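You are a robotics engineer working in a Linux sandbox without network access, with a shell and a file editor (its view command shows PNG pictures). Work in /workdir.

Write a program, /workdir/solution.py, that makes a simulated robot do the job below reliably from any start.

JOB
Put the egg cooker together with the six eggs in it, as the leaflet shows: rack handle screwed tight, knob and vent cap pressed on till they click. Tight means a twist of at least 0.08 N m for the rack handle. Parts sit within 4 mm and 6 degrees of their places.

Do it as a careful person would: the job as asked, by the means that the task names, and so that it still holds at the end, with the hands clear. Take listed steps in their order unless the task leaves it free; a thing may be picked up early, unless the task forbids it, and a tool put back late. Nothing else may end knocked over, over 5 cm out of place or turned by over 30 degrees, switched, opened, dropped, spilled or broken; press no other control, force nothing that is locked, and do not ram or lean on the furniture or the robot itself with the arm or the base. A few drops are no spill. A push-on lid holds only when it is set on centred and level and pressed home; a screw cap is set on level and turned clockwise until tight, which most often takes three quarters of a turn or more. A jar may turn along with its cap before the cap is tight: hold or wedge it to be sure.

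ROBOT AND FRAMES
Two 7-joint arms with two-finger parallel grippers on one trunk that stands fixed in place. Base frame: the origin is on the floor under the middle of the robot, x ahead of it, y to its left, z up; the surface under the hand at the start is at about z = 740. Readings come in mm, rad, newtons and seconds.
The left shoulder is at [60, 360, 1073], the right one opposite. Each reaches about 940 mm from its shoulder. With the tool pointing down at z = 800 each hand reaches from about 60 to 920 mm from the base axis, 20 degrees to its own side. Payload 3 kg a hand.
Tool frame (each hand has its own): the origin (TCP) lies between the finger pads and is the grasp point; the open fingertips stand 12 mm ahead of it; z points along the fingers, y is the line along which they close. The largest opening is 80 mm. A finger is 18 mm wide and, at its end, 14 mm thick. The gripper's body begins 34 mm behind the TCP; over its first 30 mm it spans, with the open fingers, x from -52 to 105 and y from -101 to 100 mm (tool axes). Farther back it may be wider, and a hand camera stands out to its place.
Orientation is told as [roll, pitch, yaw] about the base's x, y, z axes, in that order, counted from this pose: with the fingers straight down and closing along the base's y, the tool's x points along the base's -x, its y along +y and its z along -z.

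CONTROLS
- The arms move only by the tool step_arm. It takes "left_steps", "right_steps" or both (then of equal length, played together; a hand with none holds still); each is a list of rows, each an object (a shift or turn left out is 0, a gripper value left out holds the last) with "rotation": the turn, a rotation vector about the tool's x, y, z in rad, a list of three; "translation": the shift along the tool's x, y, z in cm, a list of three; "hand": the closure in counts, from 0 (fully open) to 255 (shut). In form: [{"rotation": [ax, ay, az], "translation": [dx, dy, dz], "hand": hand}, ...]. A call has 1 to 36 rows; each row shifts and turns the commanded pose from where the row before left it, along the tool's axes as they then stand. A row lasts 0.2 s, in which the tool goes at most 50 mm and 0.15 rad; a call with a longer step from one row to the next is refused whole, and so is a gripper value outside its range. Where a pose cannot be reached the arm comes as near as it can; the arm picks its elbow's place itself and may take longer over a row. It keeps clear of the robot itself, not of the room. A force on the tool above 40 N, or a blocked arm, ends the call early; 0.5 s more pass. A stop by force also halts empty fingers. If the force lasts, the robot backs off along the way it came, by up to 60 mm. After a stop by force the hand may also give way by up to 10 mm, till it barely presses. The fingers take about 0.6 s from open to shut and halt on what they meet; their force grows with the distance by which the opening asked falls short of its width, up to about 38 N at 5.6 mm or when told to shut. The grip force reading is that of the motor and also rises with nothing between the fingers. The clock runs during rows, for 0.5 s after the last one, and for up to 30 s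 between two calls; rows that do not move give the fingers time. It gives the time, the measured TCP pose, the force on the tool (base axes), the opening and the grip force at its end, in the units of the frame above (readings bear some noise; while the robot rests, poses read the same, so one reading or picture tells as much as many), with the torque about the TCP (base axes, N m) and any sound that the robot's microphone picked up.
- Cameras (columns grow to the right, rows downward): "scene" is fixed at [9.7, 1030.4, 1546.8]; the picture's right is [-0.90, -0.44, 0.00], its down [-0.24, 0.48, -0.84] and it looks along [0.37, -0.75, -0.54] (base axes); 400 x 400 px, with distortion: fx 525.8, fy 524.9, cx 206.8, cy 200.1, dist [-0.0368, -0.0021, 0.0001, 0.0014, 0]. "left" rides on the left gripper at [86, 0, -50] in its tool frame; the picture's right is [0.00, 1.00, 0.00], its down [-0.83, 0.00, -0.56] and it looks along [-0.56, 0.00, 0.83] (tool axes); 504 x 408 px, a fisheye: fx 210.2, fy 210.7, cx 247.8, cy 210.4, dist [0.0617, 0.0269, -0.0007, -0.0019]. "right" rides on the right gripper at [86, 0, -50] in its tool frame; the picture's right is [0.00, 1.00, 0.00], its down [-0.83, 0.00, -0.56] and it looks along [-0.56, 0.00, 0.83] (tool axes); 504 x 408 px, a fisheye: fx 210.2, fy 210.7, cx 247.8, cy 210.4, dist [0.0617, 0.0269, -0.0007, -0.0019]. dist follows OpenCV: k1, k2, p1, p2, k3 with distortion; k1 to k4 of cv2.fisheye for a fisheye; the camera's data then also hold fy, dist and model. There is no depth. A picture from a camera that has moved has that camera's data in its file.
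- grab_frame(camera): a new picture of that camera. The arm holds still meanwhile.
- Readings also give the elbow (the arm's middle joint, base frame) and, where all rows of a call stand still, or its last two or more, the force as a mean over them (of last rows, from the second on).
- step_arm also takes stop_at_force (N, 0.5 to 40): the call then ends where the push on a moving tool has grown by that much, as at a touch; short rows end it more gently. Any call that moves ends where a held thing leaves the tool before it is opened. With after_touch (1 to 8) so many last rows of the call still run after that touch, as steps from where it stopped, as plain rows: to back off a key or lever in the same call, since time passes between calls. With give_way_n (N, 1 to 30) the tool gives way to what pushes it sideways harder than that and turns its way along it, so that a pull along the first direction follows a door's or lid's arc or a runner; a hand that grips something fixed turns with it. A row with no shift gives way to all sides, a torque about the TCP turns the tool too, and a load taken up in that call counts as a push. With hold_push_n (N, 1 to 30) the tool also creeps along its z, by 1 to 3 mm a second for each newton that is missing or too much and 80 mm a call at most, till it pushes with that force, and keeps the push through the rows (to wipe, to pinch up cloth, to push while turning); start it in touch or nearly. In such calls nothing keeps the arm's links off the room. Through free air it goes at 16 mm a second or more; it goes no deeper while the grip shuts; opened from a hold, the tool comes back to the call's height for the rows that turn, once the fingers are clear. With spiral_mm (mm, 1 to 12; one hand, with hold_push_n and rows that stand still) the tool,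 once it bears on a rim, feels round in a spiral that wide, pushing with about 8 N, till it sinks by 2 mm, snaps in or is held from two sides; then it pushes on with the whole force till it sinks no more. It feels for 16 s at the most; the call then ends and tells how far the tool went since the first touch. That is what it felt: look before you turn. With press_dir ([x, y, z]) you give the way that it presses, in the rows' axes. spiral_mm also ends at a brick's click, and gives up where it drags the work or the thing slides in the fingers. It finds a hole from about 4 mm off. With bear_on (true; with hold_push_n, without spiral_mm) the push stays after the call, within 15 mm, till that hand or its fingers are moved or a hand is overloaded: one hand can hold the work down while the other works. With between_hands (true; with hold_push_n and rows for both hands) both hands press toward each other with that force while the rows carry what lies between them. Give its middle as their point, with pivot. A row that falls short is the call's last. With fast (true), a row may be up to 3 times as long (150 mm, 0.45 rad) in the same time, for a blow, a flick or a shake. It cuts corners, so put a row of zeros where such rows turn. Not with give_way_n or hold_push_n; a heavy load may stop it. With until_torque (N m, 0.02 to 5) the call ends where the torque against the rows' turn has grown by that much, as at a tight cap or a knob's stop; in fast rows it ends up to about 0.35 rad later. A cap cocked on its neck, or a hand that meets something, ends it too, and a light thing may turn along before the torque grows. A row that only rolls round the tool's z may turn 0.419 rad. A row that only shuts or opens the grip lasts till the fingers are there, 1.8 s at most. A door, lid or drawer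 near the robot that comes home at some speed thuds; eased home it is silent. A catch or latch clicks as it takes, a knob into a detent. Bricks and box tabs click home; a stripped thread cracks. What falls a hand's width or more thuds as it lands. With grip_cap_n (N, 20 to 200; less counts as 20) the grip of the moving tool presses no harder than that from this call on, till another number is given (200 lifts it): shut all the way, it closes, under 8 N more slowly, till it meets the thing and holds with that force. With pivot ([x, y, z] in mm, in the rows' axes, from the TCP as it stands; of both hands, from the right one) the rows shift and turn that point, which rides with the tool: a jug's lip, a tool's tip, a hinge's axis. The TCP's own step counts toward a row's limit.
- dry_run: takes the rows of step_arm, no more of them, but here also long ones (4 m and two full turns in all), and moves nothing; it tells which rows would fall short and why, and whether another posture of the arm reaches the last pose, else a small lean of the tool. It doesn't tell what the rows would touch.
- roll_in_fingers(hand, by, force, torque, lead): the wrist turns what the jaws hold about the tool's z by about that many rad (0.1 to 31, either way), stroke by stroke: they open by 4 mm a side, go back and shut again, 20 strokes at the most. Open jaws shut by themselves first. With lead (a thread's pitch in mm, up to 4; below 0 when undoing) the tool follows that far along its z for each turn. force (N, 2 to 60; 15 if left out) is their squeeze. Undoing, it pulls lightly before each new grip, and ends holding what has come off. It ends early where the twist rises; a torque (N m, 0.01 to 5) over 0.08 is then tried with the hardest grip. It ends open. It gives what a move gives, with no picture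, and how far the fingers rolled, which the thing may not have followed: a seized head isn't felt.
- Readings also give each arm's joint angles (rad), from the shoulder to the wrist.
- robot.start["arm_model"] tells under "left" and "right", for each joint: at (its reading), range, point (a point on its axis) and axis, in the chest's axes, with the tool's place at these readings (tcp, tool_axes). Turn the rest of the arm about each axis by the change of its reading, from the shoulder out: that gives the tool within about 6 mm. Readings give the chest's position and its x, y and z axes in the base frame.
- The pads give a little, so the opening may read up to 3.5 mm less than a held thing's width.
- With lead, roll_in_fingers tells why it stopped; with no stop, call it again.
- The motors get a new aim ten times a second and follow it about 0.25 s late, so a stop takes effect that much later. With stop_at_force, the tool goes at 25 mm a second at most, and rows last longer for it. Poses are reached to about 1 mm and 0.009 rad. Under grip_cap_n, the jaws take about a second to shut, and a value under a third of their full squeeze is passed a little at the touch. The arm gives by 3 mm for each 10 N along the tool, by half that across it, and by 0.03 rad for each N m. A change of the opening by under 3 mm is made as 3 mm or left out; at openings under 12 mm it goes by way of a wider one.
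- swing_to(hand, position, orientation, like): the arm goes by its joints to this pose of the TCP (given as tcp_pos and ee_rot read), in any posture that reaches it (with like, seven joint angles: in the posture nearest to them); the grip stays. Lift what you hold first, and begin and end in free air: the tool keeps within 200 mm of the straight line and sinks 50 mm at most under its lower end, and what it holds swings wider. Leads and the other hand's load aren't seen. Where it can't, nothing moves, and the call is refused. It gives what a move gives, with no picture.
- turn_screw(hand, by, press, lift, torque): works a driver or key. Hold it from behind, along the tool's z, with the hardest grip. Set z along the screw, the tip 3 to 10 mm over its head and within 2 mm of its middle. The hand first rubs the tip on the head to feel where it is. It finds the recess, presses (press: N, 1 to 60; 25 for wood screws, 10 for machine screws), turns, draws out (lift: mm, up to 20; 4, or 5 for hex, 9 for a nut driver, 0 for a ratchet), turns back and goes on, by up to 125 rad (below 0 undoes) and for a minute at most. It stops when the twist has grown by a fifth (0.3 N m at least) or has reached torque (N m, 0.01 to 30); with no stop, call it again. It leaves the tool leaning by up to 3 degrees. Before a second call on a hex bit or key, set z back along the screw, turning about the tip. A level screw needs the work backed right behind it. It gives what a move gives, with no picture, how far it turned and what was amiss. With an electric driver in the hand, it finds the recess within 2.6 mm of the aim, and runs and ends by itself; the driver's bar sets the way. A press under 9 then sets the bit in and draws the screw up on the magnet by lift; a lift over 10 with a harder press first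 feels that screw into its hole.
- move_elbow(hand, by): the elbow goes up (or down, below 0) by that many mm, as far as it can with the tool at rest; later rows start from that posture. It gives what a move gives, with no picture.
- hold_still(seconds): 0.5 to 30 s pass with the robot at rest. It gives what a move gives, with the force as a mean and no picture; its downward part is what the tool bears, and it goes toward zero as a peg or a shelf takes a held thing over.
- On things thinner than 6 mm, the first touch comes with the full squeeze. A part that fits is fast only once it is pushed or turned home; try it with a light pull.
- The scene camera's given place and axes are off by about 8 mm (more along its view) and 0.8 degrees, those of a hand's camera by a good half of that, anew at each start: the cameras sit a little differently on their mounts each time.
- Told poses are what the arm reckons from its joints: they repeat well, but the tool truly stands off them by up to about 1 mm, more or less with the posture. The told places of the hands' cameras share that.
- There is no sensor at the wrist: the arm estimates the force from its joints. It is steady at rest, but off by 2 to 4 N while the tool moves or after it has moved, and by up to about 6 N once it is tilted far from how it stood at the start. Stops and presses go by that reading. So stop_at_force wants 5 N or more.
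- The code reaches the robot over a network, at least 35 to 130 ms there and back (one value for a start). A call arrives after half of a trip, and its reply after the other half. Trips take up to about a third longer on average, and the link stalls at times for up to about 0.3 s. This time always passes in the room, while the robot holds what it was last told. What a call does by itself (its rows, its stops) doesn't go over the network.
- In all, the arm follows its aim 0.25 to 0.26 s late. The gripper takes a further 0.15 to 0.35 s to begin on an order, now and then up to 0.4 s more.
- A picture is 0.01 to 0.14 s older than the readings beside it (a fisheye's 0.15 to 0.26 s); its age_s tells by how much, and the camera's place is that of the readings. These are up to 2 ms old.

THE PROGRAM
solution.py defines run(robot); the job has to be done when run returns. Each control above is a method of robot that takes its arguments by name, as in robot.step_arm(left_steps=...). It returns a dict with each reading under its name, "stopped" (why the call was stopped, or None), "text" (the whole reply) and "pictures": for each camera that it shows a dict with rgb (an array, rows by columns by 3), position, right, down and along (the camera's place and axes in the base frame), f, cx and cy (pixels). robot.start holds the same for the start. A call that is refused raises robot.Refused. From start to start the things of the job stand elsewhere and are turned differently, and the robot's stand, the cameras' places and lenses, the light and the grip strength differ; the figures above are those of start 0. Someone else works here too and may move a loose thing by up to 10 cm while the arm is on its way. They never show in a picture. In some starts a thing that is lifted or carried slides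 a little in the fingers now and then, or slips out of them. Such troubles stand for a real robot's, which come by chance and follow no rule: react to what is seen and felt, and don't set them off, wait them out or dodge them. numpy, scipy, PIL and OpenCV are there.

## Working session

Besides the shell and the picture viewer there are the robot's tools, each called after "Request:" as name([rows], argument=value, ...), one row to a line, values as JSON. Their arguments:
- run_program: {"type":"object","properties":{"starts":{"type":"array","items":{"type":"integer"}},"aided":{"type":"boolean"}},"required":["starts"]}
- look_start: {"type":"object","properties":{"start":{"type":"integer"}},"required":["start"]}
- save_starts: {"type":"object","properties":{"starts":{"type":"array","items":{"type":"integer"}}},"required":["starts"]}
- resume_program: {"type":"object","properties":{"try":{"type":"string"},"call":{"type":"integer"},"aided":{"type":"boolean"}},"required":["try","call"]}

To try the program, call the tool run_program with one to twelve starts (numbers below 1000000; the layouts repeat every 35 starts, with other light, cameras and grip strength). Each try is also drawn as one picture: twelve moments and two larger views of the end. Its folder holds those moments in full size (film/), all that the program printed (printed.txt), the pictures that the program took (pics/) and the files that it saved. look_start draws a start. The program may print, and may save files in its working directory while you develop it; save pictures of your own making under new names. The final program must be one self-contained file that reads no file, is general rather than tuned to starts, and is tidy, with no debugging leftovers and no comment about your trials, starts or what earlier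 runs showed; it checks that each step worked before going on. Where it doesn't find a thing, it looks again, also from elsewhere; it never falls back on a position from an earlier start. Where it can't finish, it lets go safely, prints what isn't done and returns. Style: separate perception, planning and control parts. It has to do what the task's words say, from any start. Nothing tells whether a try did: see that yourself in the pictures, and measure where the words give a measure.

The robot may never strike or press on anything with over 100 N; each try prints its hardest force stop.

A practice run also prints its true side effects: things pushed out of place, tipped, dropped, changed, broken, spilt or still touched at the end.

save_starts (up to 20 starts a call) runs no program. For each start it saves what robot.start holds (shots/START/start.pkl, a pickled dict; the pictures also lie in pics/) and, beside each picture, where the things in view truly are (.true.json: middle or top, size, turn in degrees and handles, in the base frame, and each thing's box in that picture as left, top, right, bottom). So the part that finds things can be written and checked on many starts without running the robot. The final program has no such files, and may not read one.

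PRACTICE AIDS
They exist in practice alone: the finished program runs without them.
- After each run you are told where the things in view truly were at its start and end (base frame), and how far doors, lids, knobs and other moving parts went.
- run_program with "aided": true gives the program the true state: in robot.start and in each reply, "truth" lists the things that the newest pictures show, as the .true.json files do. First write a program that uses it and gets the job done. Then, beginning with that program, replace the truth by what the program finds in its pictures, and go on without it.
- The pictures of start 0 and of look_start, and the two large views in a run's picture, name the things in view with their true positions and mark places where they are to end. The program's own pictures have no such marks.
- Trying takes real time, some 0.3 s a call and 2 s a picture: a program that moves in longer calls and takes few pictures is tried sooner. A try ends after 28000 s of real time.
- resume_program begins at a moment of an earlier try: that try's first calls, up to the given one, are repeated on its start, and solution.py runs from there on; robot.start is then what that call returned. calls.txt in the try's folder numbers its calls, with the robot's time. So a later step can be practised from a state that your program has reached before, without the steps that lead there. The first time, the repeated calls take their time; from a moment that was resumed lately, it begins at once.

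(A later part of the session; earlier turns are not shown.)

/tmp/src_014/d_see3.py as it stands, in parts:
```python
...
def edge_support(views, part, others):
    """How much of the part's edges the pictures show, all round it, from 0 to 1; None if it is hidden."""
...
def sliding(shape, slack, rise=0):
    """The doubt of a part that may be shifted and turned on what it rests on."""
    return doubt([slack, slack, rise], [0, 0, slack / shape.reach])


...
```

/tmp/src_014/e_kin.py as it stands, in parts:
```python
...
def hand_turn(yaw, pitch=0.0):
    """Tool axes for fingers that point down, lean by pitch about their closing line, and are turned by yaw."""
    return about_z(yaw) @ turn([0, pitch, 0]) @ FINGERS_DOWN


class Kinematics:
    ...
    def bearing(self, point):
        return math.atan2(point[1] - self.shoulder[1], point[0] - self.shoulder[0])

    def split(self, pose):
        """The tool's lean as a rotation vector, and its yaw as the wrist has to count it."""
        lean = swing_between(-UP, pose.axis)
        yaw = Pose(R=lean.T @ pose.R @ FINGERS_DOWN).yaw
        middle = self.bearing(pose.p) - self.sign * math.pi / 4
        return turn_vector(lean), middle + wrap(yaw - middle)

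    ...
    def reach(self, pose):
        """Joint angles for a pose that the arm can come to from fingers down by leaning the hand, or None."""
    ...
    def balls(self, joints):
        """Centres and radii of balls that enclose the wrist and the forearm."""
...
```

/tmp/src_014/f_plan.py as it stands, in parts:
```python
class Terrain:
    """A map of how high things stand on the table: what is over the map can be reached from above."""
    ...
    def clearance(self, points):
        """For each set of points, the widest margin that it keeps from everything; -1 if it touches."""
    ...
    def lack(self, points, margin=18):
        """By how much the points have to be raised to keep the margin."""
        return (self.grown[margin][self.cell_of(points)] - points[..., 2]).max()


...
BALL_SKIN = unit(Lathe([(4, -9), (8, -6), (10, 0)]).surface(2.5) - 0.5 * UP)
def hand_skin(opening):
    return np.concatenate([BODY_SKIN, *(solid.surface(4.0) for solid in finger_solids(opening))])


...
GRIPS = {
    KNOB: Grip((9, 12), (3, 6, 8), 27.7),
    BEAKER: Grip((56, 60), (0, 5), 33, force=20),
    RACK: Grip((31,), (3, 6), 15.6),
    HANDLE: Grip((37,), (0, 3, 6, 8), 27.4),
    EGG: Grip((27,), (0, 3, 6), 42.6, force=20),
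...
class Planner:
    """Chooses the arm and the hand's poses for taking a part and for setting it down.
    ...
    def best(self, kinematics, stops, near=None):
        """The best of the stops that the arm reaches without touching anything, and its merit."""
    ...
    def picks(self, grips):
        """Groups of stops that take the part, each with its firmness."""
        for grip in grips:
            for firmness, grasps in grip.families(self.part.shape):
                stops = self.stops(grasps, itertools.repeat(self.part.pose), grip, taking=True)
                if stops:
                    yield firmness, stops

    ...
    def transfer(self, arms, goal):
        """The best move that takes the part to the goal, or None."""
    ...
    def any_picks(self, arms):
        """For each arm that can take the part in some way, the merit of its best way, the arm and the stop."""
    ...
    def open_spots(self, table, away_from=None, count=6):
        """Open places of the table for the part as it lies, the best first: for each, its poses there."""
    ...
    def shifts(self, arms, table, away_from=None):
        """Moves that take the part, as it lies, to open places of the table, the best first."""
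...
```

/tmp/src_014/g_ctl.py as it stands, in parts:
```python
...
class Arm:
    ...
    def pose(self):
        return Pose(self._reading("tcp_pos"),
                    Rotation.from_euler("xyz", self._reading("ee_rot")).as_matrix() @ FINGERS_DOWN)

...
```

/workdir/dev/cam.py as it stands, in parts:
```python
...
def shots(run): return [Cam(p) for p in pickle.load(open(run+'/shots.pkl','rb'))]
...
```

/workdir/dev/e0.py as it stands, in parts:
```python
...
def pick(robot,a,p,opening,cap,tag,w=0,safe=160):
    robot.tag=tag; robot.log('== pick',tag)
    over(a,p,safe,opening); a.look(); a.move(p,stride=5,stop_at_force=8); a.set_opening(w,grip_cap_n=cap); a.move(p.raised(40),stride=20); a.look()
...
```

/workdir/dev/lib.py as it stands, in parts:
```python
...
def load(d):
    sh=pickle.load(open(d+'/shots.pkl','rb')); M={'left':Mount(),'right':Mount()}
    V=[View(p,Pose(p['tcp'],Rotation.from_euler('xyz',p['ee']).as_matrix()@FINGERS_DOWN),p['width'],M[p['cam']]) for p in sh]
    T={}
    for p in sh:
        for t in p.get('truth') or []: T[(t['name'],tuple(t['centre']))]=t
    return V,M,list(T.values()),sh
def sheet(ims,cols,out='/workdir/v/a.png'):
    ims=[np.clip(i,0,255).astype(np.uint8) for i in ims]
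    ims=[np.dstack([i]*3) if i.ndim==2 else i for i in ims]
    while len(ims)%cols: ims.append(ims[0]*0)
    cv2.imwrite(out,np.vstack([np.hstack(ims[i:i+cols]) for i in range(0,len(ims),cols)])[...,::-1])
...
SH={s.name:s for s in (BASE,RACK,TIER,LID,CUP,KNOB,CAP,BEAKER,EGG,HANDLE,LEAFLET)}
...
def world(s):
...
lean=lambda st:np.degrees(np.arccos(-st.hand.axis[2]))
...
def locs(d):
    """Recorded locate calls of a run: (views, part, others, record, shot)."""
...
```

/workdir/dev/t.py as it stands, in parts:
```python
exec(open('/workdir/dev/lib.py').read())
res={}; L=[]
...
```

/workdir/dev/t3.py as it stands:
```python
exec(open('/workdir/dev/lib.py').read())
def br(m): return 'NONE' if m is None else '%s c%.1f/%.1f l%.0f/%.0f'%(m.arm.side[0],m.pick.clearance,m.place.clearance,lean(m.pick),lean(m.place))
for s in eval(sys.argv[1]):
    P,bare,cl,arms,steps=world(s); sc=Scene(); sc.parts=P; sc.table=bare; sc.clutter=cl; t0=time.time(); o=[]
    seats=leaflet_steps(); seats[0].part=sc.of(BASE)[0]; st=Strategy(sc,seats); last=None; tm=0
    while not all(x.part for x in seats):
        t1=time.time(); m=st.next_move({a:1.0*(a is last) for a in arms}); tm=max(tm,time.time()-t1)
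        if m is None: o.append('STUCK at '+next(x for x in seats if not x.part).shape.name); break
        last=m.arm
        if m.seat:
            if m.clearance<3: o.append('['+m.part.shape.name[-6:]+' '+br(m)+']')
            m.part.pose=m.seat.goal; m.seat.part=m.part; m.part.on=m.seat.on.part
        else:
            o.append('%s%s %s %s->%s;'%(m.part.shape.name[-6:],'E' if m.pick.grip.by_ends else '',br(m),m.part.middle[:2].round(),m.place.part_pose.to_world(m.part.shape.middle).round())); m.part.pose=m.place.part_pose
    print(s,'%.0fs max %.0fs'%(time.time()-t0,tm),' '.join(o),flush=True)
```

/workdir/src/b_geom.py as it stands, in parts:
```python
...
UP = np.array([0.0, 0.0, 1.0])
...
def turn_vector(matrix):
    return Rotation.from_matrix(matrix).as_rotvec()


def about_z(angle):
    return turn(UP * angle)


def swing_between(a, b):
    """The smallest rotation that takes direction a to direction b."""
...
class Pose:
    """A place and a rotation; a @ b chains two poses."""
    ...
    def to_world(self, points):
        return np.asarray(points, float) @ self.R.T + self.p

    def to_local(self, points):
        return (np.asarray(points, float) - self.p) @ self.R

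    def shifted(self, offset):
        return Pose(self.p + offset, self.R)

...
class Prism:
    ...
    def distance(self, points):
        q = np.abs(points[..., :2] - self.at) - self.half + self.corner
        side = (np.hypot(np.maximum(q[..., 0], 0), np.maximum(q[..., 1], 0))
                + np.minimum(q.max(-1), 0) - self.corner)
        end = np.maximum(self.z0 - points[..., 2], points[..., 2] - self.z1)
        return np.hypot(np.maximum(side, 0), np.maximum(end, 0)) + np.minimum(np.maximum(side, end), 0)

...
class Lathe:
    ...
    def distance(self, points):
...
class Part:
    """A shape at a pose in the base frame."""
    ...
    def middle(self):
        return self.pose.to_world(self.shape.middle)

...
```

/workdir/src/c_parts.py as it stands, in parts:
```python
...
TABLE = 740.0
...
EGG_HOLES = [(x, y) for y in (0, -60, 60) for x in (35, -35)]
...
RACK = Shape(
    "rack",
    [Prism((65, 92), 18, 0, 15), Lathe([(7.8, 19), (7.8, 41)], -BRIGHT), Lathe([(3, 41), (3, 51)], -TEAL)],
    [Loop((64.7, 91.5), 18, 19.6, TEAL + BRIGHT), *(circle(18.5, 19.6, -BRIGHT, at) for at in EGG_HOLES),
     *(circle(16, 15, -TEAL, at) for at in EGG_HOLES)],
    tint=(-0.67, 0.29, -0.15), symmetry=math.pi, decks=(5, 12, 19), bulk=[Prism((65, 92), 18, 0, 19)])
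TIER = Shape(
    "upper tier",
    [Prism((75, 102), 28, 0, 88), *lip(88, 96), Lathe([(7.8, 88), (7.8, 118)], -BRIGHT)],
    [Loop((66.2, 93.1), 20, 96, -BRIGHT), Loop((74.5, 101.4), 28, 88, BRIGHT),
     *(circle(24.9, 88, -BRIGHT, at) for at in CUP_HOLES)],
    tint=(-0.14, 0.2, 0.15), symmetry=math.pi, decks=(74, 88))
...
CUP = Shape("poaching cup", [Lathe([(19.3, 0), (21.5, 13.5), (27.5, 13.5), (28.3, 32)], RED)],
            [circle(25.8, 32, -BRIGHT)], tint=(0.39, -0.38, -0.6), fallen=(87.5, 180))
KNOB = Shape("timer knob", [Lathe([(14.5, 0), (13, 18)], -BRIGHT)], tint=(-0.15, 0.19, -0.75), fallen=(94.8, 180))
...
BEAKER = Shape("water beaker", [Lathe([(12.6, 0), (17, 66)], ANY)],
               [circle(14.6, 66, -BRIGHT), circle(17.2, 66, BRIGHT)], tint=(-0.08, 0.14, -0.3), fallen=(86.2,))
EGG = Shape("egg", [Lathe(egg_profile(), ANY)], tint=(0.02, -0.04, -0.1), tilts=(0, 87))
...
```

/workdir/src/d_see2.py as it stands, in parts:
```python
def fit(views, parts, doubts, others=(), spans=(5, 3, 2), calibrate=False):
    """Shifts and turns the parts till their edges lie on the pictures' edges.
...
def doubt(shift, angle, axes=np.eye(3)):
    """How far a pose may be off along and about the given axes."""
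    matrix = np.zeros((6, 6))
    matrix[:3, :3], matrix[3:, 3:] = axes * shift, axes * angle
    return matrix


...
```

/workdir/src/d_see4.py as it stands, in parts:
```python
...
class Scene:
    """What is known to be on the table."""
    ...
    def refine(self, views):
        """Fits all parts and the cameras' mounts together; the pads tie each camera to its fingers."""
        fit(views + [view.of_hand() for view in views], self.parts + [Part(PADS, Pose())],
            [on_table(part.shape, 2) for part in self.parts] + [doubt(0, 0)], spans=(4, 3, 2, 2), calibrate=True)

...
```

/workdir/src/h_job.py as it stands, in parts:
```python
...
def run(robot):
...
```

```bash
cd /workdir; export OMP_NUM_THREADS=1; python3 - <<'E'
import pickle
c=pickle.load(open('dev/cal.pkl','rb'))
for f in '01': c.update(pickle.load(open(f'/tmp/res{f}.pkl','rb')))
pickle.dump(c,open('dev/cal.pkl','wb'))
E
cat >> dev/lib.py <<'E'
def recal(d):
    """New mounts for an old run."""
    f=d+'/mounts.pkl'
    if not os.path.exists(f):
        V,M,T,sh=load(d); V=V[:10]; s=int(d.split('start')[1]); ps,ms,vs=pickle.load(open('/workdir/dev/cal.pkl','rb'))[s]
        for c in M: M[c].error=ms[c].copy()
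        sc=Scene(); sc.parts=[Part(SH[n],Pose(p,R)) for n,p,R in ps]; sc.refine(V); sc.refine(V); pickle.dump({c:m.error for c,m in M.items()},open(f,'wb'))
    return pickle.load(open(f,'rb'))
def relocs(d):
    m=recal(d); out=locs(d); sh=pickle.load(open(d+'/shots.pkl','rb'))
    for vs,p,o,L,_ in out:
        for v,(i,e,t) in zip(vs,L['views']): v.mount.error=m[sh[i]['cam']].copy(); v.old=e
    return out
E
cat > dev/f6.py <<'E'
exec(open('/workdir/dev/lib.py').read())
for d in sorted(glob.glob('/workdir/runs/01[34]_*'))[int(sys.argv[1])::2]:
    R=[]
    for vs,p,o,L,sh in relocs(d):
        v=vs[0]
        if p.shape is EGG and len(vs)==1 and abs(v.opening-42)<3 and L['a'][1]==0 and np.linalg.norm(p.middle-v.hand.p)<15:
            r=[]; new=v.mount.error.copy()
            for e in (v.old,new):
                v.mount.error=e; q=Part(EGG,p.pose); fit([v],[q],[doubt(2,(0.03,0.005,0.005),v.hand.R)],o,(5,3,2,2))
                r+=[*v.hand.to_local(q.pose.to_world(UP*27)),np.degrees(turn_vector(q.pose.R@p.pose.R.T)@v.hand.R[:,0]),edge_support([v],q,o)]
            R.append(r+[sh['cam']=='right'])
    if R:
        R=np.array(R); print(d[14:],'R%d/%d'%(R[:,-1].sum(),len(R)),'old y',R[:,1].mean().round(2),'new y',R[:,6].round(1),'rot',R[:,8].round(0),'x',R[:,5].round(1),'sup %.2f'%R[:,9].min(),flush=True)
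E
(python3 dev/f6.py 0 > /tmp/o0 2>&1 &) ; python3 dev/f6.py 1 > /tmp/o1 2>&1; sleep 15; cat /tmp/o0 /tmp/o1
```

```text
013_start0 R4/6 old y 0.37 new y [ 0.6  0.7 -0.3 -0.1 -0.2 -0.4] rot [ 0. -0.  1. -1.  0.  1.] x [-0.1  1.8 -3.7 -2.7 -0.1 -0.5] sup 0.95
013_start11 R1/6 old y 0.88 new y [-0.3  0.   1.5  1.1  1.1 -0.1] rot [ 0.  1. -0.  1.  1.  0.] x [ 0.1 -0.  -0.9  0.5  0.7 -0.8] sup 0.94
013_start6 R5/6 old y 1.16 new y [ 0.3  1.1 -0.6  0.4 -0.3  0. ] rot [ 0. -0.  0. -0.  1. -0.] x [-0.6 -0.3 -1.7 -2.  -0.3 -0.5] sup 0.73
014_start18 R4/8 old y 0.22 new y [ 0.2  0.5  0.3  0.4  0.1 -0.5  0.1 -0.6] rot [-0. -0.  1.  0.  0.  1. -1.  0.] x [-2.9 -1.6 -1.3 -1.3 -1.8 -2.1 -0.9 -0.7] sup 0.86
014_start21 R0/6 old y -0.84 new y [ 0.4  0.7 -1.5 -1.5  0.2  0.6] rot [ 1. -1.  5.  1. -1. -1.] x [-0.7 -3.1 -2.2 -2.6 -2.5 -1.8] sup 0.42
014_start23 R4/6 old y 0.93 new y [ 0.5  0.7  0.   0.2 -0.2  0.2] rot [ 0. -1.  4.  2.  2.  1.] x [ 0.2  0.6 -3.1 -0.9 -1.  -0.4] sup 0.62
014_start4 R4/4 old y 1.32 new y [ 0.4 -0.3  0.3  0.3] rot [0. 0. 1. 5.] x [ 0.2 -1.3 -0.4 -0.3] sup 0.69
013_start1 R0/6 old y 1.05 new y [-0.4  1.5  1.2  0.9  0.5  1. ] rot [-0. -0. -0. -0. -0.  0.] x [ 0.4  1.2  0.1 -0.1 -1.6 -0.2] sup 0.93
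013_start19 R5/6 old y 0.25 new y [ 0.1  0.3 -0.3 -0.4  0.7  0.6] rot [1. 0. 1. 1. 0. 0.] x [ 0.1 -0.4  0.1  1.  -3.3 -1.3] sup 0.75
014_start15 R6/6 old y 1.17 new y [0.8 0.1 0.4 0.4 0.  0.3] rot [ 0. -0.  1. -0. -1.  1.] x [-0.4 -0.5 -2.  -0.7 -1.6 -0.3] sup 0.90
014_start17 R1/6 old y 0.76 new y [-0.5 -1.1  0.1  0.7  0.1  0.4] rot [ 0. -0.  0. -1. -2.  0.] x [-1.4 -0.7  1.1 -0.3 -2.  -1. ] sup 0.88
014_start20 R6/6 old y 1.07 new y [-0.5  0.1 -0.2 -0.3 -0.6 -0.4] rot [ 0.  0.  2. -0.  0. -0.] x [-2.  -2.4 -2.3 -3.6 -2.2 -2.1] sup 0.77
014_start3 R6/6 old y 0.91 new y [ 0.5  0.2 -0.3 -0.3 -0.3 -0.2] rot [ 0.  2.  2. -0. -0.  0.] x [-0.8 -2.8 -2.  -2.2  0.2  0.1] sup 0.90
014_start7 R8/8 old y 1.24 new y [ 0.6 -0.1  0.4  0.2 -0.8  0.5  0.3  0.1] rot [ 2.  1.  0.  5.  4. -1.  0.  0.] x [-2.  -1.4 -2.2 -2.2  0.6 -1.7 -0.3 -0.4] sup 0.49
```

```bash
cd /workdir; export OMP_NUM_THREADS=1; cat > dev/f7.py <<'E'
exec(open('/workdir/dev/lib.py').read())
def rocking(lever,angle,slack):
    m=doubt(slack,(angle,angle,0)); m[1,3],m[0,4]=-lever*angle,lever*angle; return m
out=[]
for d in sorted(glob.glob('/workdir/runs/01[34]_*'))[int(sys.argv[1])::2]:
    for vs,p,o,L,sh in relocs(d):
        if p.shape is not EGG or abs(p.middle[2]-813)>5: continue
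        rack=[q for q in o if q.shape is RACK][0]
        hole=min(EGG_HOLES,key=lambda h:np.linalg.norm(rack.pose.to_world([*h,33])-p.middle))
        t=min((t for t in sh['truth'] if 'fresh' in t['name']),key=lambda t:np.linalg.norm(np.array(t['centre'])-p.middle),default=None)
        if t is None or np.linalg.norm(np.array(t['centre'])-p.middle)>8: continue
        r=Part(RACK,rack.pose); oo=[q for q in o if q is not rack]
        fit(vs,[r],[sliding(RACK,1.5,0.5)],oo+[p],(4,3,2)); res=[]
        for slack in (0.2,0.5,1.0):
            q=Part(EGG,r.pose@Pose([*hole,5])); fit(vs,[q],[rocking(7.5,0.15,slack)],oo+[r],(5,3,2,2))
            w=np.degrees(turn_vector(swing_between(UP,q.pose.axis))); res+=[np.linalg.norm(w),w@vs[0].hand.R[:,0],w@vs[0].hand.R[:,1],edge_support(vs,q,oo+[r]) or 0,(q.middle-r.pose.to_world([*hole,33]))[2]]
        out.append((d[14:],L['views'][-1][0],len(vs),t['tilt'],res))
pickle.dump(out,open('/tmp/tilt%s.pkl'%sys.argv[1],'wb'))
E
(python3 dev/f7.py 0 > /tmp/o0 2>&1 &) ; python3 dev/f7.py 1 > /tmp/o1 2>&1; sleep 20; cat /tmp/o0 /tmp/o1
cat > dev/f8.py <<'E'
import pickle,numpy as np
np.set_printoptions(precision=1,suppress=True,linewidth=170)
O=sum((pickle.load(open(f'/tmp/tilt{i}.pkl','rb')) for i in '01'),[])
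for n in (1,2):
    A=np.array([[o[3],*o[4]] for o in O if o[2]==n]); 
    for k in range(3):
        e=A[:,1+5*k]-A[:,0]; print(n,len(A),k,'err mean %.1f sd %.1f max %.1f min %.1f'%(e.mean(),e.std(),e.max(),e.min()),'wx %.1f±%.1f wy %.1f±%.1f'%(np.median(A[:,2+5*k]),A[A[:,0]<3,2+5*k].std(),np.median(A[:,3+5*k]),A[A[:,0]<3,3+5*k].std()),'dz %.2f'%np.median(A[:,5+5*k]))
for o in O:
    if o[3]>=5 or o[4][5]>5.5: print(o[:4],np.array(o[4])[[0,5,6,7,8,10]])
E
python3 dev/f8.py
```

```text
1 85 0 err mean 2.1 sd 2.4 max 10.0 min -4.8 wx -0.0±1.6 wy -2.8±2.2 dz 0.06
1 85 1 err mean 1.9 sd 2.1 max 7.6 min -6.7 wx -0.1±1.2 wy -2.7±1.8 dz -0.31
1 85 2 err mean 1.4 sd 1.8 max 5.9 min -6.3 wx -0.2±1.3 wy -2.1±1.8 dz -0.71
2 55 0 err mean 4.6 sd 6.1 max 22.4 min -11.9 wx -0.1±6.5 wy 0.9±5.3 dz -0.02
2 55 1 err mean 2.3 sd 4.3 max 13.1 min -8.9 wx -0.4±4.5 wy -1.8±3.5 dz -0.34
2 55 2 err mean 2.0 sd 3.7 max 12.0 min -5.3 wx -1.3±3.6 wy -1.8±3.1 dz -0.72
('013_start0', 32, 1, 2) [ 6.1  6.7 -1.5 -6.5  0.9  6.5]
('013_start0', 38, 1, 3) [ 6.7  6.2 -0.6 -6.2  0.9  5. ]
('013_start0', 41, 1, 3) [ 7.7  6.4  0.4 -6.4  0.9  5.1]
('013_start6', 47, 1, 3) [ 7.   6.2 -0.3 -6.2  1.   5.1]
('014_start21', 33, 2, 0) [ 7.2  9.8  9.3 -2.7  0.6  2.6]
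('014_start21', 44, 1, 1) [ 5.9  6.3  0.3 -6.3  0.8  3.3]
('014_start21', 50, 1, 1) [ 8.8  5.7 -1.5 -5.5  0.9  2.4]
('014_start21', 52, 2, 0) [10.1 10.5 10.4 -1.   0.6 12. ]
('014_start21', 52, 2, 1) [14.8 14.1 13.4  4.2  0.6  3.7]
('014_start21', 52, 2, 1) [14.8  9.1  7.4  5.2  0.6  5.4]
('014_start21', 52, 2, 0) [ 7.4  7.9  5.4 -5.8  0.6  7.9]
('014_start23', 37, 1, 19) [ 18.2  19.9   0.7 -19.9   0.9  18.5]
('014_start23', 39, 2, 19) [ 13.9  15.5  -9.4 -12.3   0.8  16.4]
('014_start23', 45, 1, 11) [13.  13.4 11.4 -6.9  0.8 13.4]
('014_start23', 47, 2, 11) [ 5.3  6.  -1.2 -5.8  0.7  6.8]
('014_start23', 50, 1, 1) [10.5  8.6 -1.1 -8.5  0.9  6.9]
('014_start23', 52, 2, 18) [19.4 16.5 -9.3 13.6  0.7 15.4]
('014_start23', 52, 2, 11) [  7.7  12.5 -11.5  -4.8   0.8  16. ]
('014_start8', 43, 1, 4) [ 6.1  6.9  4.8 -5.   0.8  6.4]
('014_start8', 46, 1, 8) [7.4 6.1 6.  1.3 0.9 7.4]
('014_start8', 48, 2, 3) [17.4  6.8 -6.5  2.   0.7  4.7]
('014_start8', 48, 2, 4) [11.4  5.9 -5.4 -2.2  0.7  1.9]
('014_start8', 48, 2, 8) [16.7 11.7 -8.7 -7.8  0.7 10.7]
('013_start1', 32, 1, 3) [ 8.   5.8 -0.5 -5.8  0.9  4.7]
('013_start1', 35, 1, 3) [ 6.9  6.3 -0.1 -6.3  0.9  5.2]
('013_start19', 34, 1, 4) [ 6.8  6.2 -0.3 -6.2  0.9  5.1]
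('013_start19', 37, 1, 4) [ 7.4  7.1  0.9 -7.1  0.9  6.4]
('013_start19', 46, 1, 3) [5.2 5.6 1.2 4.4 1.  3.6]
('014_start15', 45, 2, 1) [8.5 5.9 5.7 1.4 0.7 1.5]
('014_start17', 45, 2, 0) [13.2 10.5 -6.7  8.1  0.6  4.1]
('014_start17', 45, 2, 1) [15.3  6.4 -5.6  3.1  0.6  3.7]
('014_start17', 45, 2, 1) [ 9.1  6.3  2.5 -5.8  0.6  8.5]
('014_start20', 51, 2, 3) [ 7.1  6.7 -0.3 -6.7  0.8  6.6]
('014_start3', 36, 1, 5) [ 8.4  7.2 -2.2 -6.8  0.9  4.9]
('014_start3', 48, 1, 1) [11.   7.5 -1.2 -7.4  0.9  4.9]
('014_start3', 50, 2, 5) [3.1 0.6 0.1 0.6 0.8 0.8]
('014_start3', 50, 2, 2) [ 4.7  7.2 -0.7 -7.2  0.8  8.6]
('014_start7', 31, 1, 5) [5.6 6.5 6.4 0.1 0.9 8.7]
('014_start7', 43, 1, 16) [14.   9.3  9.1  2.   0.8  9.7]
('014_start7', 45, 2, 16) [ 15.6  16.6   6.1 -15.4   0.8  19.4]
('014_start7', 51, 1, 16) [11.2 12.5  8.   9.6  0.9 13.9]
('014_start7', 53, 2, 16) [ 9.8 10.1  5.4 -8.5  0.7 10.7]
('014_start7', 58, 2, 6) [ 11.4  11.6  -4.  -10.9   0.7   4.9]
('014_start7', 58, 2, 15) [ 9.7  6.1  3.8 -4.7  0.6  9.7]
('014_start7', 58, 2, 0) [22.4  7.9 -4.6 -6.4  0.8  4.5]
('014_start7', 58, 2, 15) [ 3.1  7.7  3.1 -7.1  0.5 12.5]
('014_start7', 58, 2, 1) [16.1  8.5  5.5 -6.4  0.7  1.4]
```

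```bash
cd /workdir; for s in 18 23 21 3; do echo == $s; grep -B7 "slipped" runs/014_start$s/log.txt | grep -v locate | cut -c1-260; done; grep -h "plan egg" runs/014_start18/log.txt | cut -c1-170
```

```text
== 18
#186 step l 2  t451.4 [518.2, 377.0, 815.2] [0.1, -20.4, 5.8] F [1.2, 0.8, 0.6] w 53.5 g 0.0  
#187 step l 10 {'stop_at_force': 8} t454.0 [517.6, 377.5, 771.6] [0.3, -19.9, 5.7] F [-0.1, 0.6, 0.5] w 53.5 g 0.0  
#188 step l 1 {'grip_cap_n': 20} t455.4 [517.5, 377.5, 771.6] [0.3, -19.9, 5.7] F [-0.1, 0.5, 0.5] w 41.0 g 19.3  
#189 step l 4  t456.7 [517.7, 377.5, 786.7] [0.3, -19.9, 5.7] F [1.2, -0.6, -0.9] w 41.0 g 19.2  
#190 step l 23  t458.5 [516.9, 377.8, 884.3] [0.0, -19.8, 5.8] F [-0.9, 1.0, -0.4] w 20.4 g 0.1 stopped in row 5 (left hand): the held thing left the tool; the commanded pose is now the measured one [('heard', 'crash')]
> TROUBLE stopped in row 5 (left hand): the held thing left the tool; the commanded pose is now the measured one
> TROUBLE the egg slipped out of the fingers
== 23
#137 step l 2  t371.2 [429.9, -240.4, 817.0] [-0.3, -0.2, -55.7] F [0.2, -1.7, 0.2] w 53.3 g 0.0  
#138 step l 10 {'stop_at_force': 8} t373.8 [429.5, -240.4, 776.7] [0.1, 0.2, -55.8] F [0.4, -0.3, -1.0] w 53.3 g 0.0  
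#139 step l 1 {'grip_cap_n': 20} t375.6 [429.5, -240.5, 776.9] [0.1, 0.2, -55.8] F [0.6, -0.3, -1.0] w 41.1 g 16.3  
#140 step l 4  t377.0 [429.7, -240.3, 792.2] [0.1, 0.2, -55.7] F [0.8, -0.4, -2.2] w 41.1 g 16.9  
#141 step l 15  t378.3 [429.0, -240.3, 853.7] [0.0, -0.1, -55.8] F [1.1, 0.6, -0.3] w 33.3 g 0.1 stopped in row 4 (left hand): the held thing left the tool; the commanded pose is now the measured one 
> TROUBLE stopped in row 4 (left hand): the held thing left the tool; the commanded pose is now the measured one
> TROUBLE the egg slipped out of the fingers
== 21
#253 step r 2  t549.7 [681.3, -101.5, 791.6] [-0.2, -0.2, 23.3] F [0.5, 2.7, 2.9] w 66.4 g 0.1  
#254 step r 2  t550.6 [681.6, -101.4, 790.1] [0.1, 0.1, 23.3] F [0.8, 2.5, 2.6] w 66.4 g 0.1  
#255 step r 4 {'stop_at_force': 8} t552.0 [682.3, -102.1, 777.4] [0.1, 0.1, 23.3] F [0.2, 2.5, 2.8] w 66.4 g 0.0  
#256 step r 1 {'grip_cap_n': 20} t554.0 [682.3, -102.1, 777.4] [0.1, 0.1, 23.3] F [0.1, 2.5, 2.9] w 55.0 g 16.7  
#257 step r 4  t555.4 [682.1, -101.9, 792.6] [0.1, 0.1, 23.3] F [-0.3, 4.4, 0.1] w 55.0 g 16.8  
#258 step r 19  t556.9 [681.8, -102.0, 899.9] [0.1, 0.0, 23.3] F [-1.1, 1.1, -1.0] w 42.2 g 0.0 stopped in row 5 (right hand): the held thing left the tool; the commanded pose is now the measured one 
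> TROUBLE stopped in row 5 (right hand): the held thing left the tool; the commanded pose is now the measured one
> TROUBLE the poaching cup slipped out of the fingers
== 3
#251 step r 2  t552.0 [817.3, -121.4, 790.3] [0.0, 0.0, -24.5] F [-0.3, 0.1, 1.1] w 66.9 g 0.0  
#252 step r 2  t553.0 [818.2, -120.8, 791.3] [0.0, 0.0, -24.5] F [0.6, -0.5, 0.5] w 66.9 g 0.0  
#253 step r 4 {'stop_at_force': 8} t554.3 [817.1, -120.3, 777.4] [0.0, 0.0, -24.5] F [1.1, 1.8, 1.3] w 66.9 g 0.1  
#254 step r 1 {'grip_cap_n': 20} t555.7 [816.9, -120.2, 777.8] [0.0, 0.0, -25.0] F [1.6, 1.2, 0.0] w 55.9 g 18.4  
#255 step r 4  t557.0 [817.3, -120.3, 793.0] [0.0, 0.1, -25.0] F [1.5, -0.7, -0.8] w 55.9 g 18.2  
#256 step r 19  t558.8 [816.6, -120.4, 885.6] [0.1, -0.1, -25.1] F [0.4, -0.5, -0.4] w 32.1 g 0.0 stopped in row 5 (right hand): the held thing left the tool; the commanded pose is now the measured one 
> TROUBLE stopped in row 5 (right hand): the held thing left the tool; the commanded pose is now the measured one
> TROUBLE the poaching cup slipped out of the fingers
--
#279 step r 2  t614.4 [805.8, -33.1, 790.9] [0.2, -10.1, 24.2] F [1.4, 1.7, 0.4] w 66.7 g 0.1  
#280 step r 2  t615.4 [807.0, -32.9, 791.2] [0.2, -10.1, 24.2] F [0.0, 1.9, 1.7] w 66.7 g 0.1  
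#281 step r 4 {'stop_at_force': 8} t616.7 [806.6, -34.2, 777.7] [-0.2, -10.3, 23.8] F [-0.3, 1.0, 0.8] w 66.7 g 0.0  
#282 step r 1 {'grip_cap_n': 20} t618.1 [806.6, -34.2, 777.8] [-0.2, -10.3, 23.8] F [-0.3, 1.1, 0.8] w 56.0 g 18.3  
#283 step r 4  t619.4 [806.9, -33.8, 792.4] [-0.2, -10.3, 23.8] F [-0.2, 0.8, -1.3] w 56.0 g 17.9  
#284 step r 17  t621.8 [803.5, -31.6, 954.1] [0.0, -9.9, 23.7] F [-0.4, 0.6, 1.1] w 39.0 g 0.0 stopped in row 9 (right hand): the held thing left the tool; the commanded pose is now the measured one [('heard', 'thud')]
> TROUBLE stopped in row 9 (right hand): the held thing left the tool; the commanded pose is now the measured one
> TROUBLE the poaching cup slipped out of the fingers
> plan egg SHIFT left 21.2 [(6.0, array([ 530., -174.,  776.]), 0, -49), (18.0, array([445., 255., 773.]), 0, -49)]
> plan egg SHIFT left 23.2 [(12.0, array([ 437., -100.,  766.]), 0, -82), (18.0, array([520., 375., 767.]), 0, -82)]
> plan egg SHIFT left 21.2 [(6.0, array([ 458., -177.,  776.]), 0, -52), (18.0, array([550., 270., 773.]), 0, 8)]
> plan egg seat left 19.7 [(18.0, array([552., 270., 773.]), 10, 8), (9.0, array([620.,  55., 817.]), 10, 3)]
> plan egg seat left 19.6 [(18.0, array([518., 375., 773.]), 20, 6), (6.0, array([547.,  52., 817.]), 20, 3)]
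> plan egg seat right 18.6 [(18.0, array([442., 254., 773.]), 20, 60), (6.0, array([546.,  52., 817.]), 20, 4)]
> plan egg seat right 20.8 [(6.0, array([ 534., -235.,  776.]), 0, 49), (12.0, array([622.,  -3., 818.]), 0, 84)]
> plan egg seat right 19.1 [(6.0, array([ 538., -297.,  776.]), 0, 11), (6.0, array([551.,  -8., 818.]), 0, -67)]
> plan egg seat right 20.0 [(6.0, array([ 466., -301.,  776.]), 0, 10), (12.0, array([615., 116., 818.]), 0, 104)]
> plan egg seat right 17.4 [(6.0, array([622., -26., 828.]), 24, 85), (6.0, array([544., 111., 818.]), 0, 94)]
```

```bash
cd /workdir; export OMP_NUM_THREADS=1; grep -E "^> (plan|TROUBLE|find)" runs/014_start22/log.txt | tail -n +18 | cut -c1-200 | head -12; python3 dev/t3.py "[22]"; grep -A400 "slipped" runs/014_start21/log.txt | grep -E "^> (plan|TROUBLE|find)" | head -8 | cut -c1-200; python3 - <<'E'
import pickle
S=pickle.load(open('runs/014_start21/shots.pkl','rb'))
print([t for t in S[-1]['truth'] if 'cup' in t['name']])
E
ls runs/014_start22 runs/014_start22/film
```

```text
> TROUBLE there is no way to bring the timer knob to its seat
> TROUBLE there is no way to bring the timer knob to its seat
> TROUBLE there is no way to bring the timer knob to its seat
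> TROUBLE there is no way to bring the timer knob to its seat
> TROUBLE there is no way to bring the timer knob to its seat
> TROUBLE there is no way to bring the timer knob to its seat
> TROUBLE there is no way to bring the timer knob to its seat
> TROUBLE there is no way to bring the timer knob to its seat
22 18s max 13s ng cup r c18.0/6.0 l10/10 [766. -60.]->[490.  75. 756.]; STUCK at timer knob
> TROUBLE the poaching cup slipped out of the fingers
> find poaching cup 0.55 [ 729.4 -161.6  758.8] 2.96
> plan poaching cup seat right 16.6 [(9.0, array([568., -52., 777.]), 10, 122), (4.5, array([469.,  86., 899.]), 10, 41)]
> plan poaching cup seat right 16.2 [(18.0, array([567., 125., 776.]), 20, 192), (4.5, array([409., -12., 900.]), 20, 221)]
> TROUBLE there is no way to bring the poaching cup to its seat
> TROUBLE there is no way to bring the poaching cup to its seat
> TROUBLE there is no way to bring the poaching cup to its seat
> TROUBLE there is no way to bring the poaching cup to its seat
[{'name': 'poaching cup', 'centre': [409.0, -14.0, 878.0], 'size': [57.0, 57.0, 32.0], 'yaw': 39.0, 'tilt': 0, 'foot_top_z': [862.0, 894.0]}, {'name': 'poaching cup', 'centre': [730.0, -162.0, 756.0], 'size': [57.0, 57.0, 32.0], 'yaw': -29.0, 'tilt': 180, 'foot_top_z': [740.0, 772.0]}, {'name': 'poaching cup', 'centre': [471.0, 85.0, 878.0], 'size': [57.0, 57.0, 32.0], 'yaw': -171.0, 'tilt': 0, 'foot_top_z': [862.0, 894.0]}, {'name': 'poaching cup', 'centre': [474.0, -14.0, 878.0], 'size': [57.0, 57.0, 32.0], 'yaw': 98.0, 'tilt': 0, 'foot_top_z': [862.0, 894.0]}]
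runs/014_start22:
calls.txt
film
film.png
locs.pkl
log.txt
mounts.pkl
pics
printed.txt
shots.pkl
solution.py

runs/014_start22/film:
00_0s.png
01_15s.png
02_33s.png
03_70s.png
04_92s.png
05_104s.png
06_152s.png
07_184s.png
08_217s.png
09_251s.png
10_306s.png
11_326s.png
```

```bash
cd /workdir; export OMP_NUM_THREADS=1; cat > dev/hm.py <<'E'
exec(open('/workdir/dev/lib.py').read())
ims=[]
for s in eval(sys.argv[1]):
    P,bare,cl,arms,steps=world(s); h=Terrain(P,cl).heights
    im=cv2.applyColorMap(np.clip((h-TABLE)*2,0,255).astype(np.uint8),cv2.COLORMAP_TURBO)[...,::-1].copy(); im[~bare&(h<0)]=0
    im=np.ascontiguousarray(im[130:660,150:850][::-1,::-1]); cv2.putText(im,str(s),(3,14),0,.5,(255,255,0),1); ims.append(im)
    if len(sys.argv)>2:
        for p in P: print(p.shape.name,p.middle.round(),round(np.degrees(p.pose.yaw)))
sheet(ims,2 if len(ims)>1 else 1)
E
python3 dev/hm.py "[22]" 1
```

```text
rack [525. 217. 766.] 1
base [644. -54. 768.] 0
upper tier [738. 213. 799.] -1
lid [ 737. -321.  778.] 2
poaching cup [ 814. -145.  756.] -1
poaching cup [789.  42. 756.] 17
poaching cup [ 883. -275.  756.] -7
poaching cup [766. -60. 756.] 4
leaflet [1004.  -48.  873.] -180
water beaker [843. -39. 773.] -1
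rack handle [ 568. -196.  752.] 42
timer knob [877.  68. 749.] 0
vent cap [ 514. -197.  747.] 1
egg [ 510. -396.  772.] 0
egg [ 580. -411.  772.] 0
egg [ 606. -291.  772.] 0
egg [ 523. -336.  771.] 1
egg [ 536. -276.  771.] 1
egg [ 593. -351.  772.] 0
```

View /workdir/v/a.png

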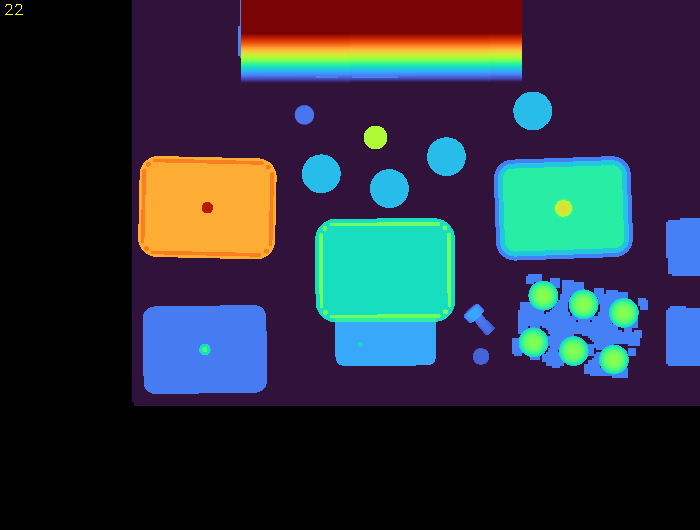

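```bash
cd /workdir; export OMP_NUM_THREADS=1; cat > dev/k1.py <<'E'
exec(open('/workdir/dev/lib.py').read())
P,bare,cl,arms,steps=world(22); knob=[p for p in P if p.shape is KNOB][0]; L=list(arms)[0]; K=L.kinematics
cups=[p for p in P if p.shape is CUP]; tier=[p for p in P if p.shape is TIER]; bk=[p for p in P if p.shape is BEAKER]
for name,gone in (('all',[]),('-cup',cups[1:2]),('-cups',cups),('-tier',tier),('-beaker',bk),('-cups,tier',cups+tier),('-cups,bk',cups+bk),('-cup,tier',cups[1:2]+tier),('-all',cups+tier+bk)):
    pl=Planner(knob,[p for p in P if p is not knob and p not in gone],cl)
    st=[s for f,ss in pl.picks([GRIPS[KNOB]]) for s in ss]
    ok=[s for s in st if K.reach(s.hand) is not None]; ok2=[s for s in ok if pl.best(K,[s])[1]]
    m=pl.transfer(arms,steps[0][1])
    print(name,len(st),len(ok),len(ok2),sorted({round(lean(s)) for s in ok2}),max([s.clearance for s in ok2],default=0),m and (m.pick.clearance,m.place.clearance,lean(m.pick).round(),lean(m.place).round()))
for ln in (0,10,20,30,40):
    o=[]
    for r in range(780,960,10):
        b=K.bearing(knob.middle); p=K.shoulder*(1,1,0)+about_z(b)[:,0]*r+UP*752
        if K.reach(Pose(p,hand_turn(b,-np.radians(ln)))) is not None: o.append(r)
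    print(ln,max(o,default=0))
E
python3 dev/k1.py
```

```text
all 39 0 0 [] 0 None
-cup 39 0 0 [] 0 None
-cups 39 0 0 [] 0 None
-tier 108 5 5 [30, 40] 12.0 (np.float64(12.0), np.float64(9.0), np.float64(30.0), np.float64(30.0))
-beaker 74 0 0 [] 0 None
-cups,tier 131 6 5 [30, 40] 12.0 (np.float64(12.0), np.float64(9.0), np.float64(30.0), np.float64(30.0))
-cups,bk 81 2 0 [] 0 None
-cup,tier 131 6 5 [30, 40] 12.0 (np.float64(12.0), np.float64(9.0), np.float64(30.0), np.float64(30.0))
-all 235 25 24 [30, 40, 50] 18.0 (np.float64(18.0), np.float64(9.0), np.float64(30.0), np.float64(30.0))
0 790
10 820
20 850
30 870
40 880
```

```bash
cd /workdir; export OMP_NUM_THREADS=1; cat > dev/k2.py <<'E'
exec(open('/workdir/dev/lib.py').read())
P,bare,cl,arms,steps=world(22); knob=[p for p in P if p.shape is KNOB][0]; L=list(arms)[0]; K=L.kinematics
tier=[p for p in P if p.shape is TIER][0]
pl=Planner(tier,[p for p in P if p is not tier],cl)
print(pl.any_picks(arms))
for poses in pl.open_spots(bare,knob): print([(p.p.round(),round(np.degrees(p.yaw))) for p in poses])
for m in pl.shifts(arms,bare,knob): print(m.place.part_pose.p,m.clearance)
ij=np.argwhere(bare); print(ij.min(0)*1.5+Terrain.CORNER,ij.max(0)*1.5+Terrain.CORNER)
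for dx,dy in ((-30,0),(-45,0),(-60,0),(-60,10),(-60,20)):
    t2=Part(TIER,tier.pose.shifted([dx,dy,0])); m=Planner(knob,[p for p in P if p not in (tier,knob)]+[t2],cl).transfer(arms,steps[0][1]); print(dx,dy,m and m.clearance)
E
python3 dev/k2.py
```

```text
[(np.float64(11.534481153258058), <__main__.A object at 0x7f841a849940>, <__main__.Stop object at 0x7f841a798600>)]
[(array([685., 195., 740.]), -1), (array([685., 195., 740.]), 179)]
[(array([760., 225., 740.]), 89), (array([760., 225., 740.]), -91)]
[685. 195. 740.] 18.0
[760. 225. 740.] 18.0
[ 441. -750.] [1144.5  325.5]
-30 0 None
-45 0 None
-60 0 None
-60 10 None
-60 20 None
```

View /workdir/runs/014_start22/film/00_0s.png

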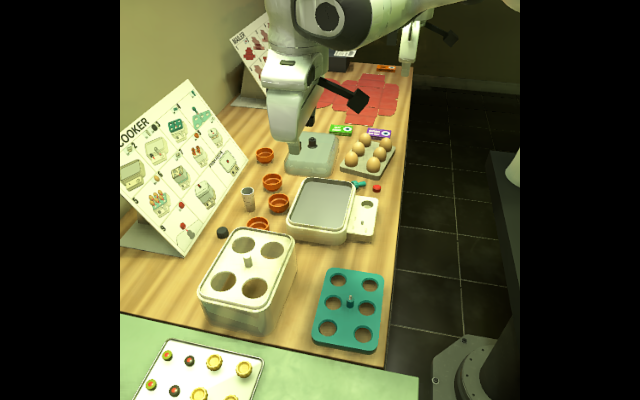

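```bash
cd /workdir; export OMP_NUM_THREADS=1; cat > dev/k2.py <<'E'
exec(open('/workdir/dev/lib.py').read())
P,bare,cl,arms,steps=world(22); knob=[p for p in P if p.shape is KNOB][0]; L=list(arms)[0]; K=L.kinematics
tier=[p for p in P if p.shape is TIER][0]
pl=Planner(knob,[p for p in P if p not in (tier,knob)],cl)
st=[s for f,ss in pl.picks([GRIPS[KNOB]]) for s in ss if K.reach(s.hand) is not None]
for dx,dy in ((0,0),(-53,-18)):
  t2=Part(TIER,tier.pose.shifted([dx,dy,0])); T=Terrain([t2])
  for s in st:
    j=K.reach(s.hand); c,r=K.balls(j)
    print(dx,s.hand.p.round(),round(lean(s)),round(np.degrees(K.split(s.hand)[1])),s.clearance,'hand',T.clearance(s.hand.to_world(hand_skin(39))[None]),round(t2.distance(s.hand.to_world(hand_skin(39))).min(),1),[round(T.lack(ci+ri*BALL_SKIN,6)) for ci,ri in zip(c,r)],j[3].round(2))
E
python3 dev/k2.py
```

```text
0 [875.  70. 757.] 30 -40 9.0 hand [-1.] -35.7 [7, -40, -84, -11, 36, -9, -114, -163, -191, -214] 0.73
0 [874.  69. 757.] 30 -30 9.0 hand [-1.] -36.1 [7, -39, -82, -1, 33, -6, -135, -166, -197, -222] 0.8
0 [874.  70. 759.] 30 -40 9.0 hand [-1.] -37.4 [5, -42, -86, -13, 34, -12, -119, -167, -196, -219] 0.76
0 [873.  70. 759.] 30 -30 12.0 hand [-1.] -37.6 [5, -41, -84, -3, 31, -8, -138, -169, -201, -227] 0.82
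0 [872.  69. 758.] 40 -200 3.0 hand [-1.] -6.0 [24, -20, -56, 41, 51, 12, -120, -161, -202, -238] 0.99
-53 [875.  70. 757.] 30 -40 9.0 hand [1.5] 3.9 [-35, -56, -84, -8, 36, 6, -44, -163, -191, -214] 0.73
-53 [874.  69. 757.] 30 -30 9.0 hand [-1.] -6.5 [-24, -47, -80, 4, 36, -4, -48, -166, -197, -222] 0.8
-53 [874.  70. 759.] 30 -40 9.0 hand [1.5] 3.1 [-37, -57, -86, -10, 34, -10, -52, -167, -196, -219] 0.76
-53 [873.  70. 759.] 30 -30 12.0 hand [-1.] -7.4 [-26, -49, -82, 2, 35, -6, -51, -169, -201, -227] 0.82
-53 [872.  69. 758.] 40 -200 3.0 hand [18.] 30.0 [16, -20, -60, 46, 66, 23, -45, -161, -202, -238] 0.99
```

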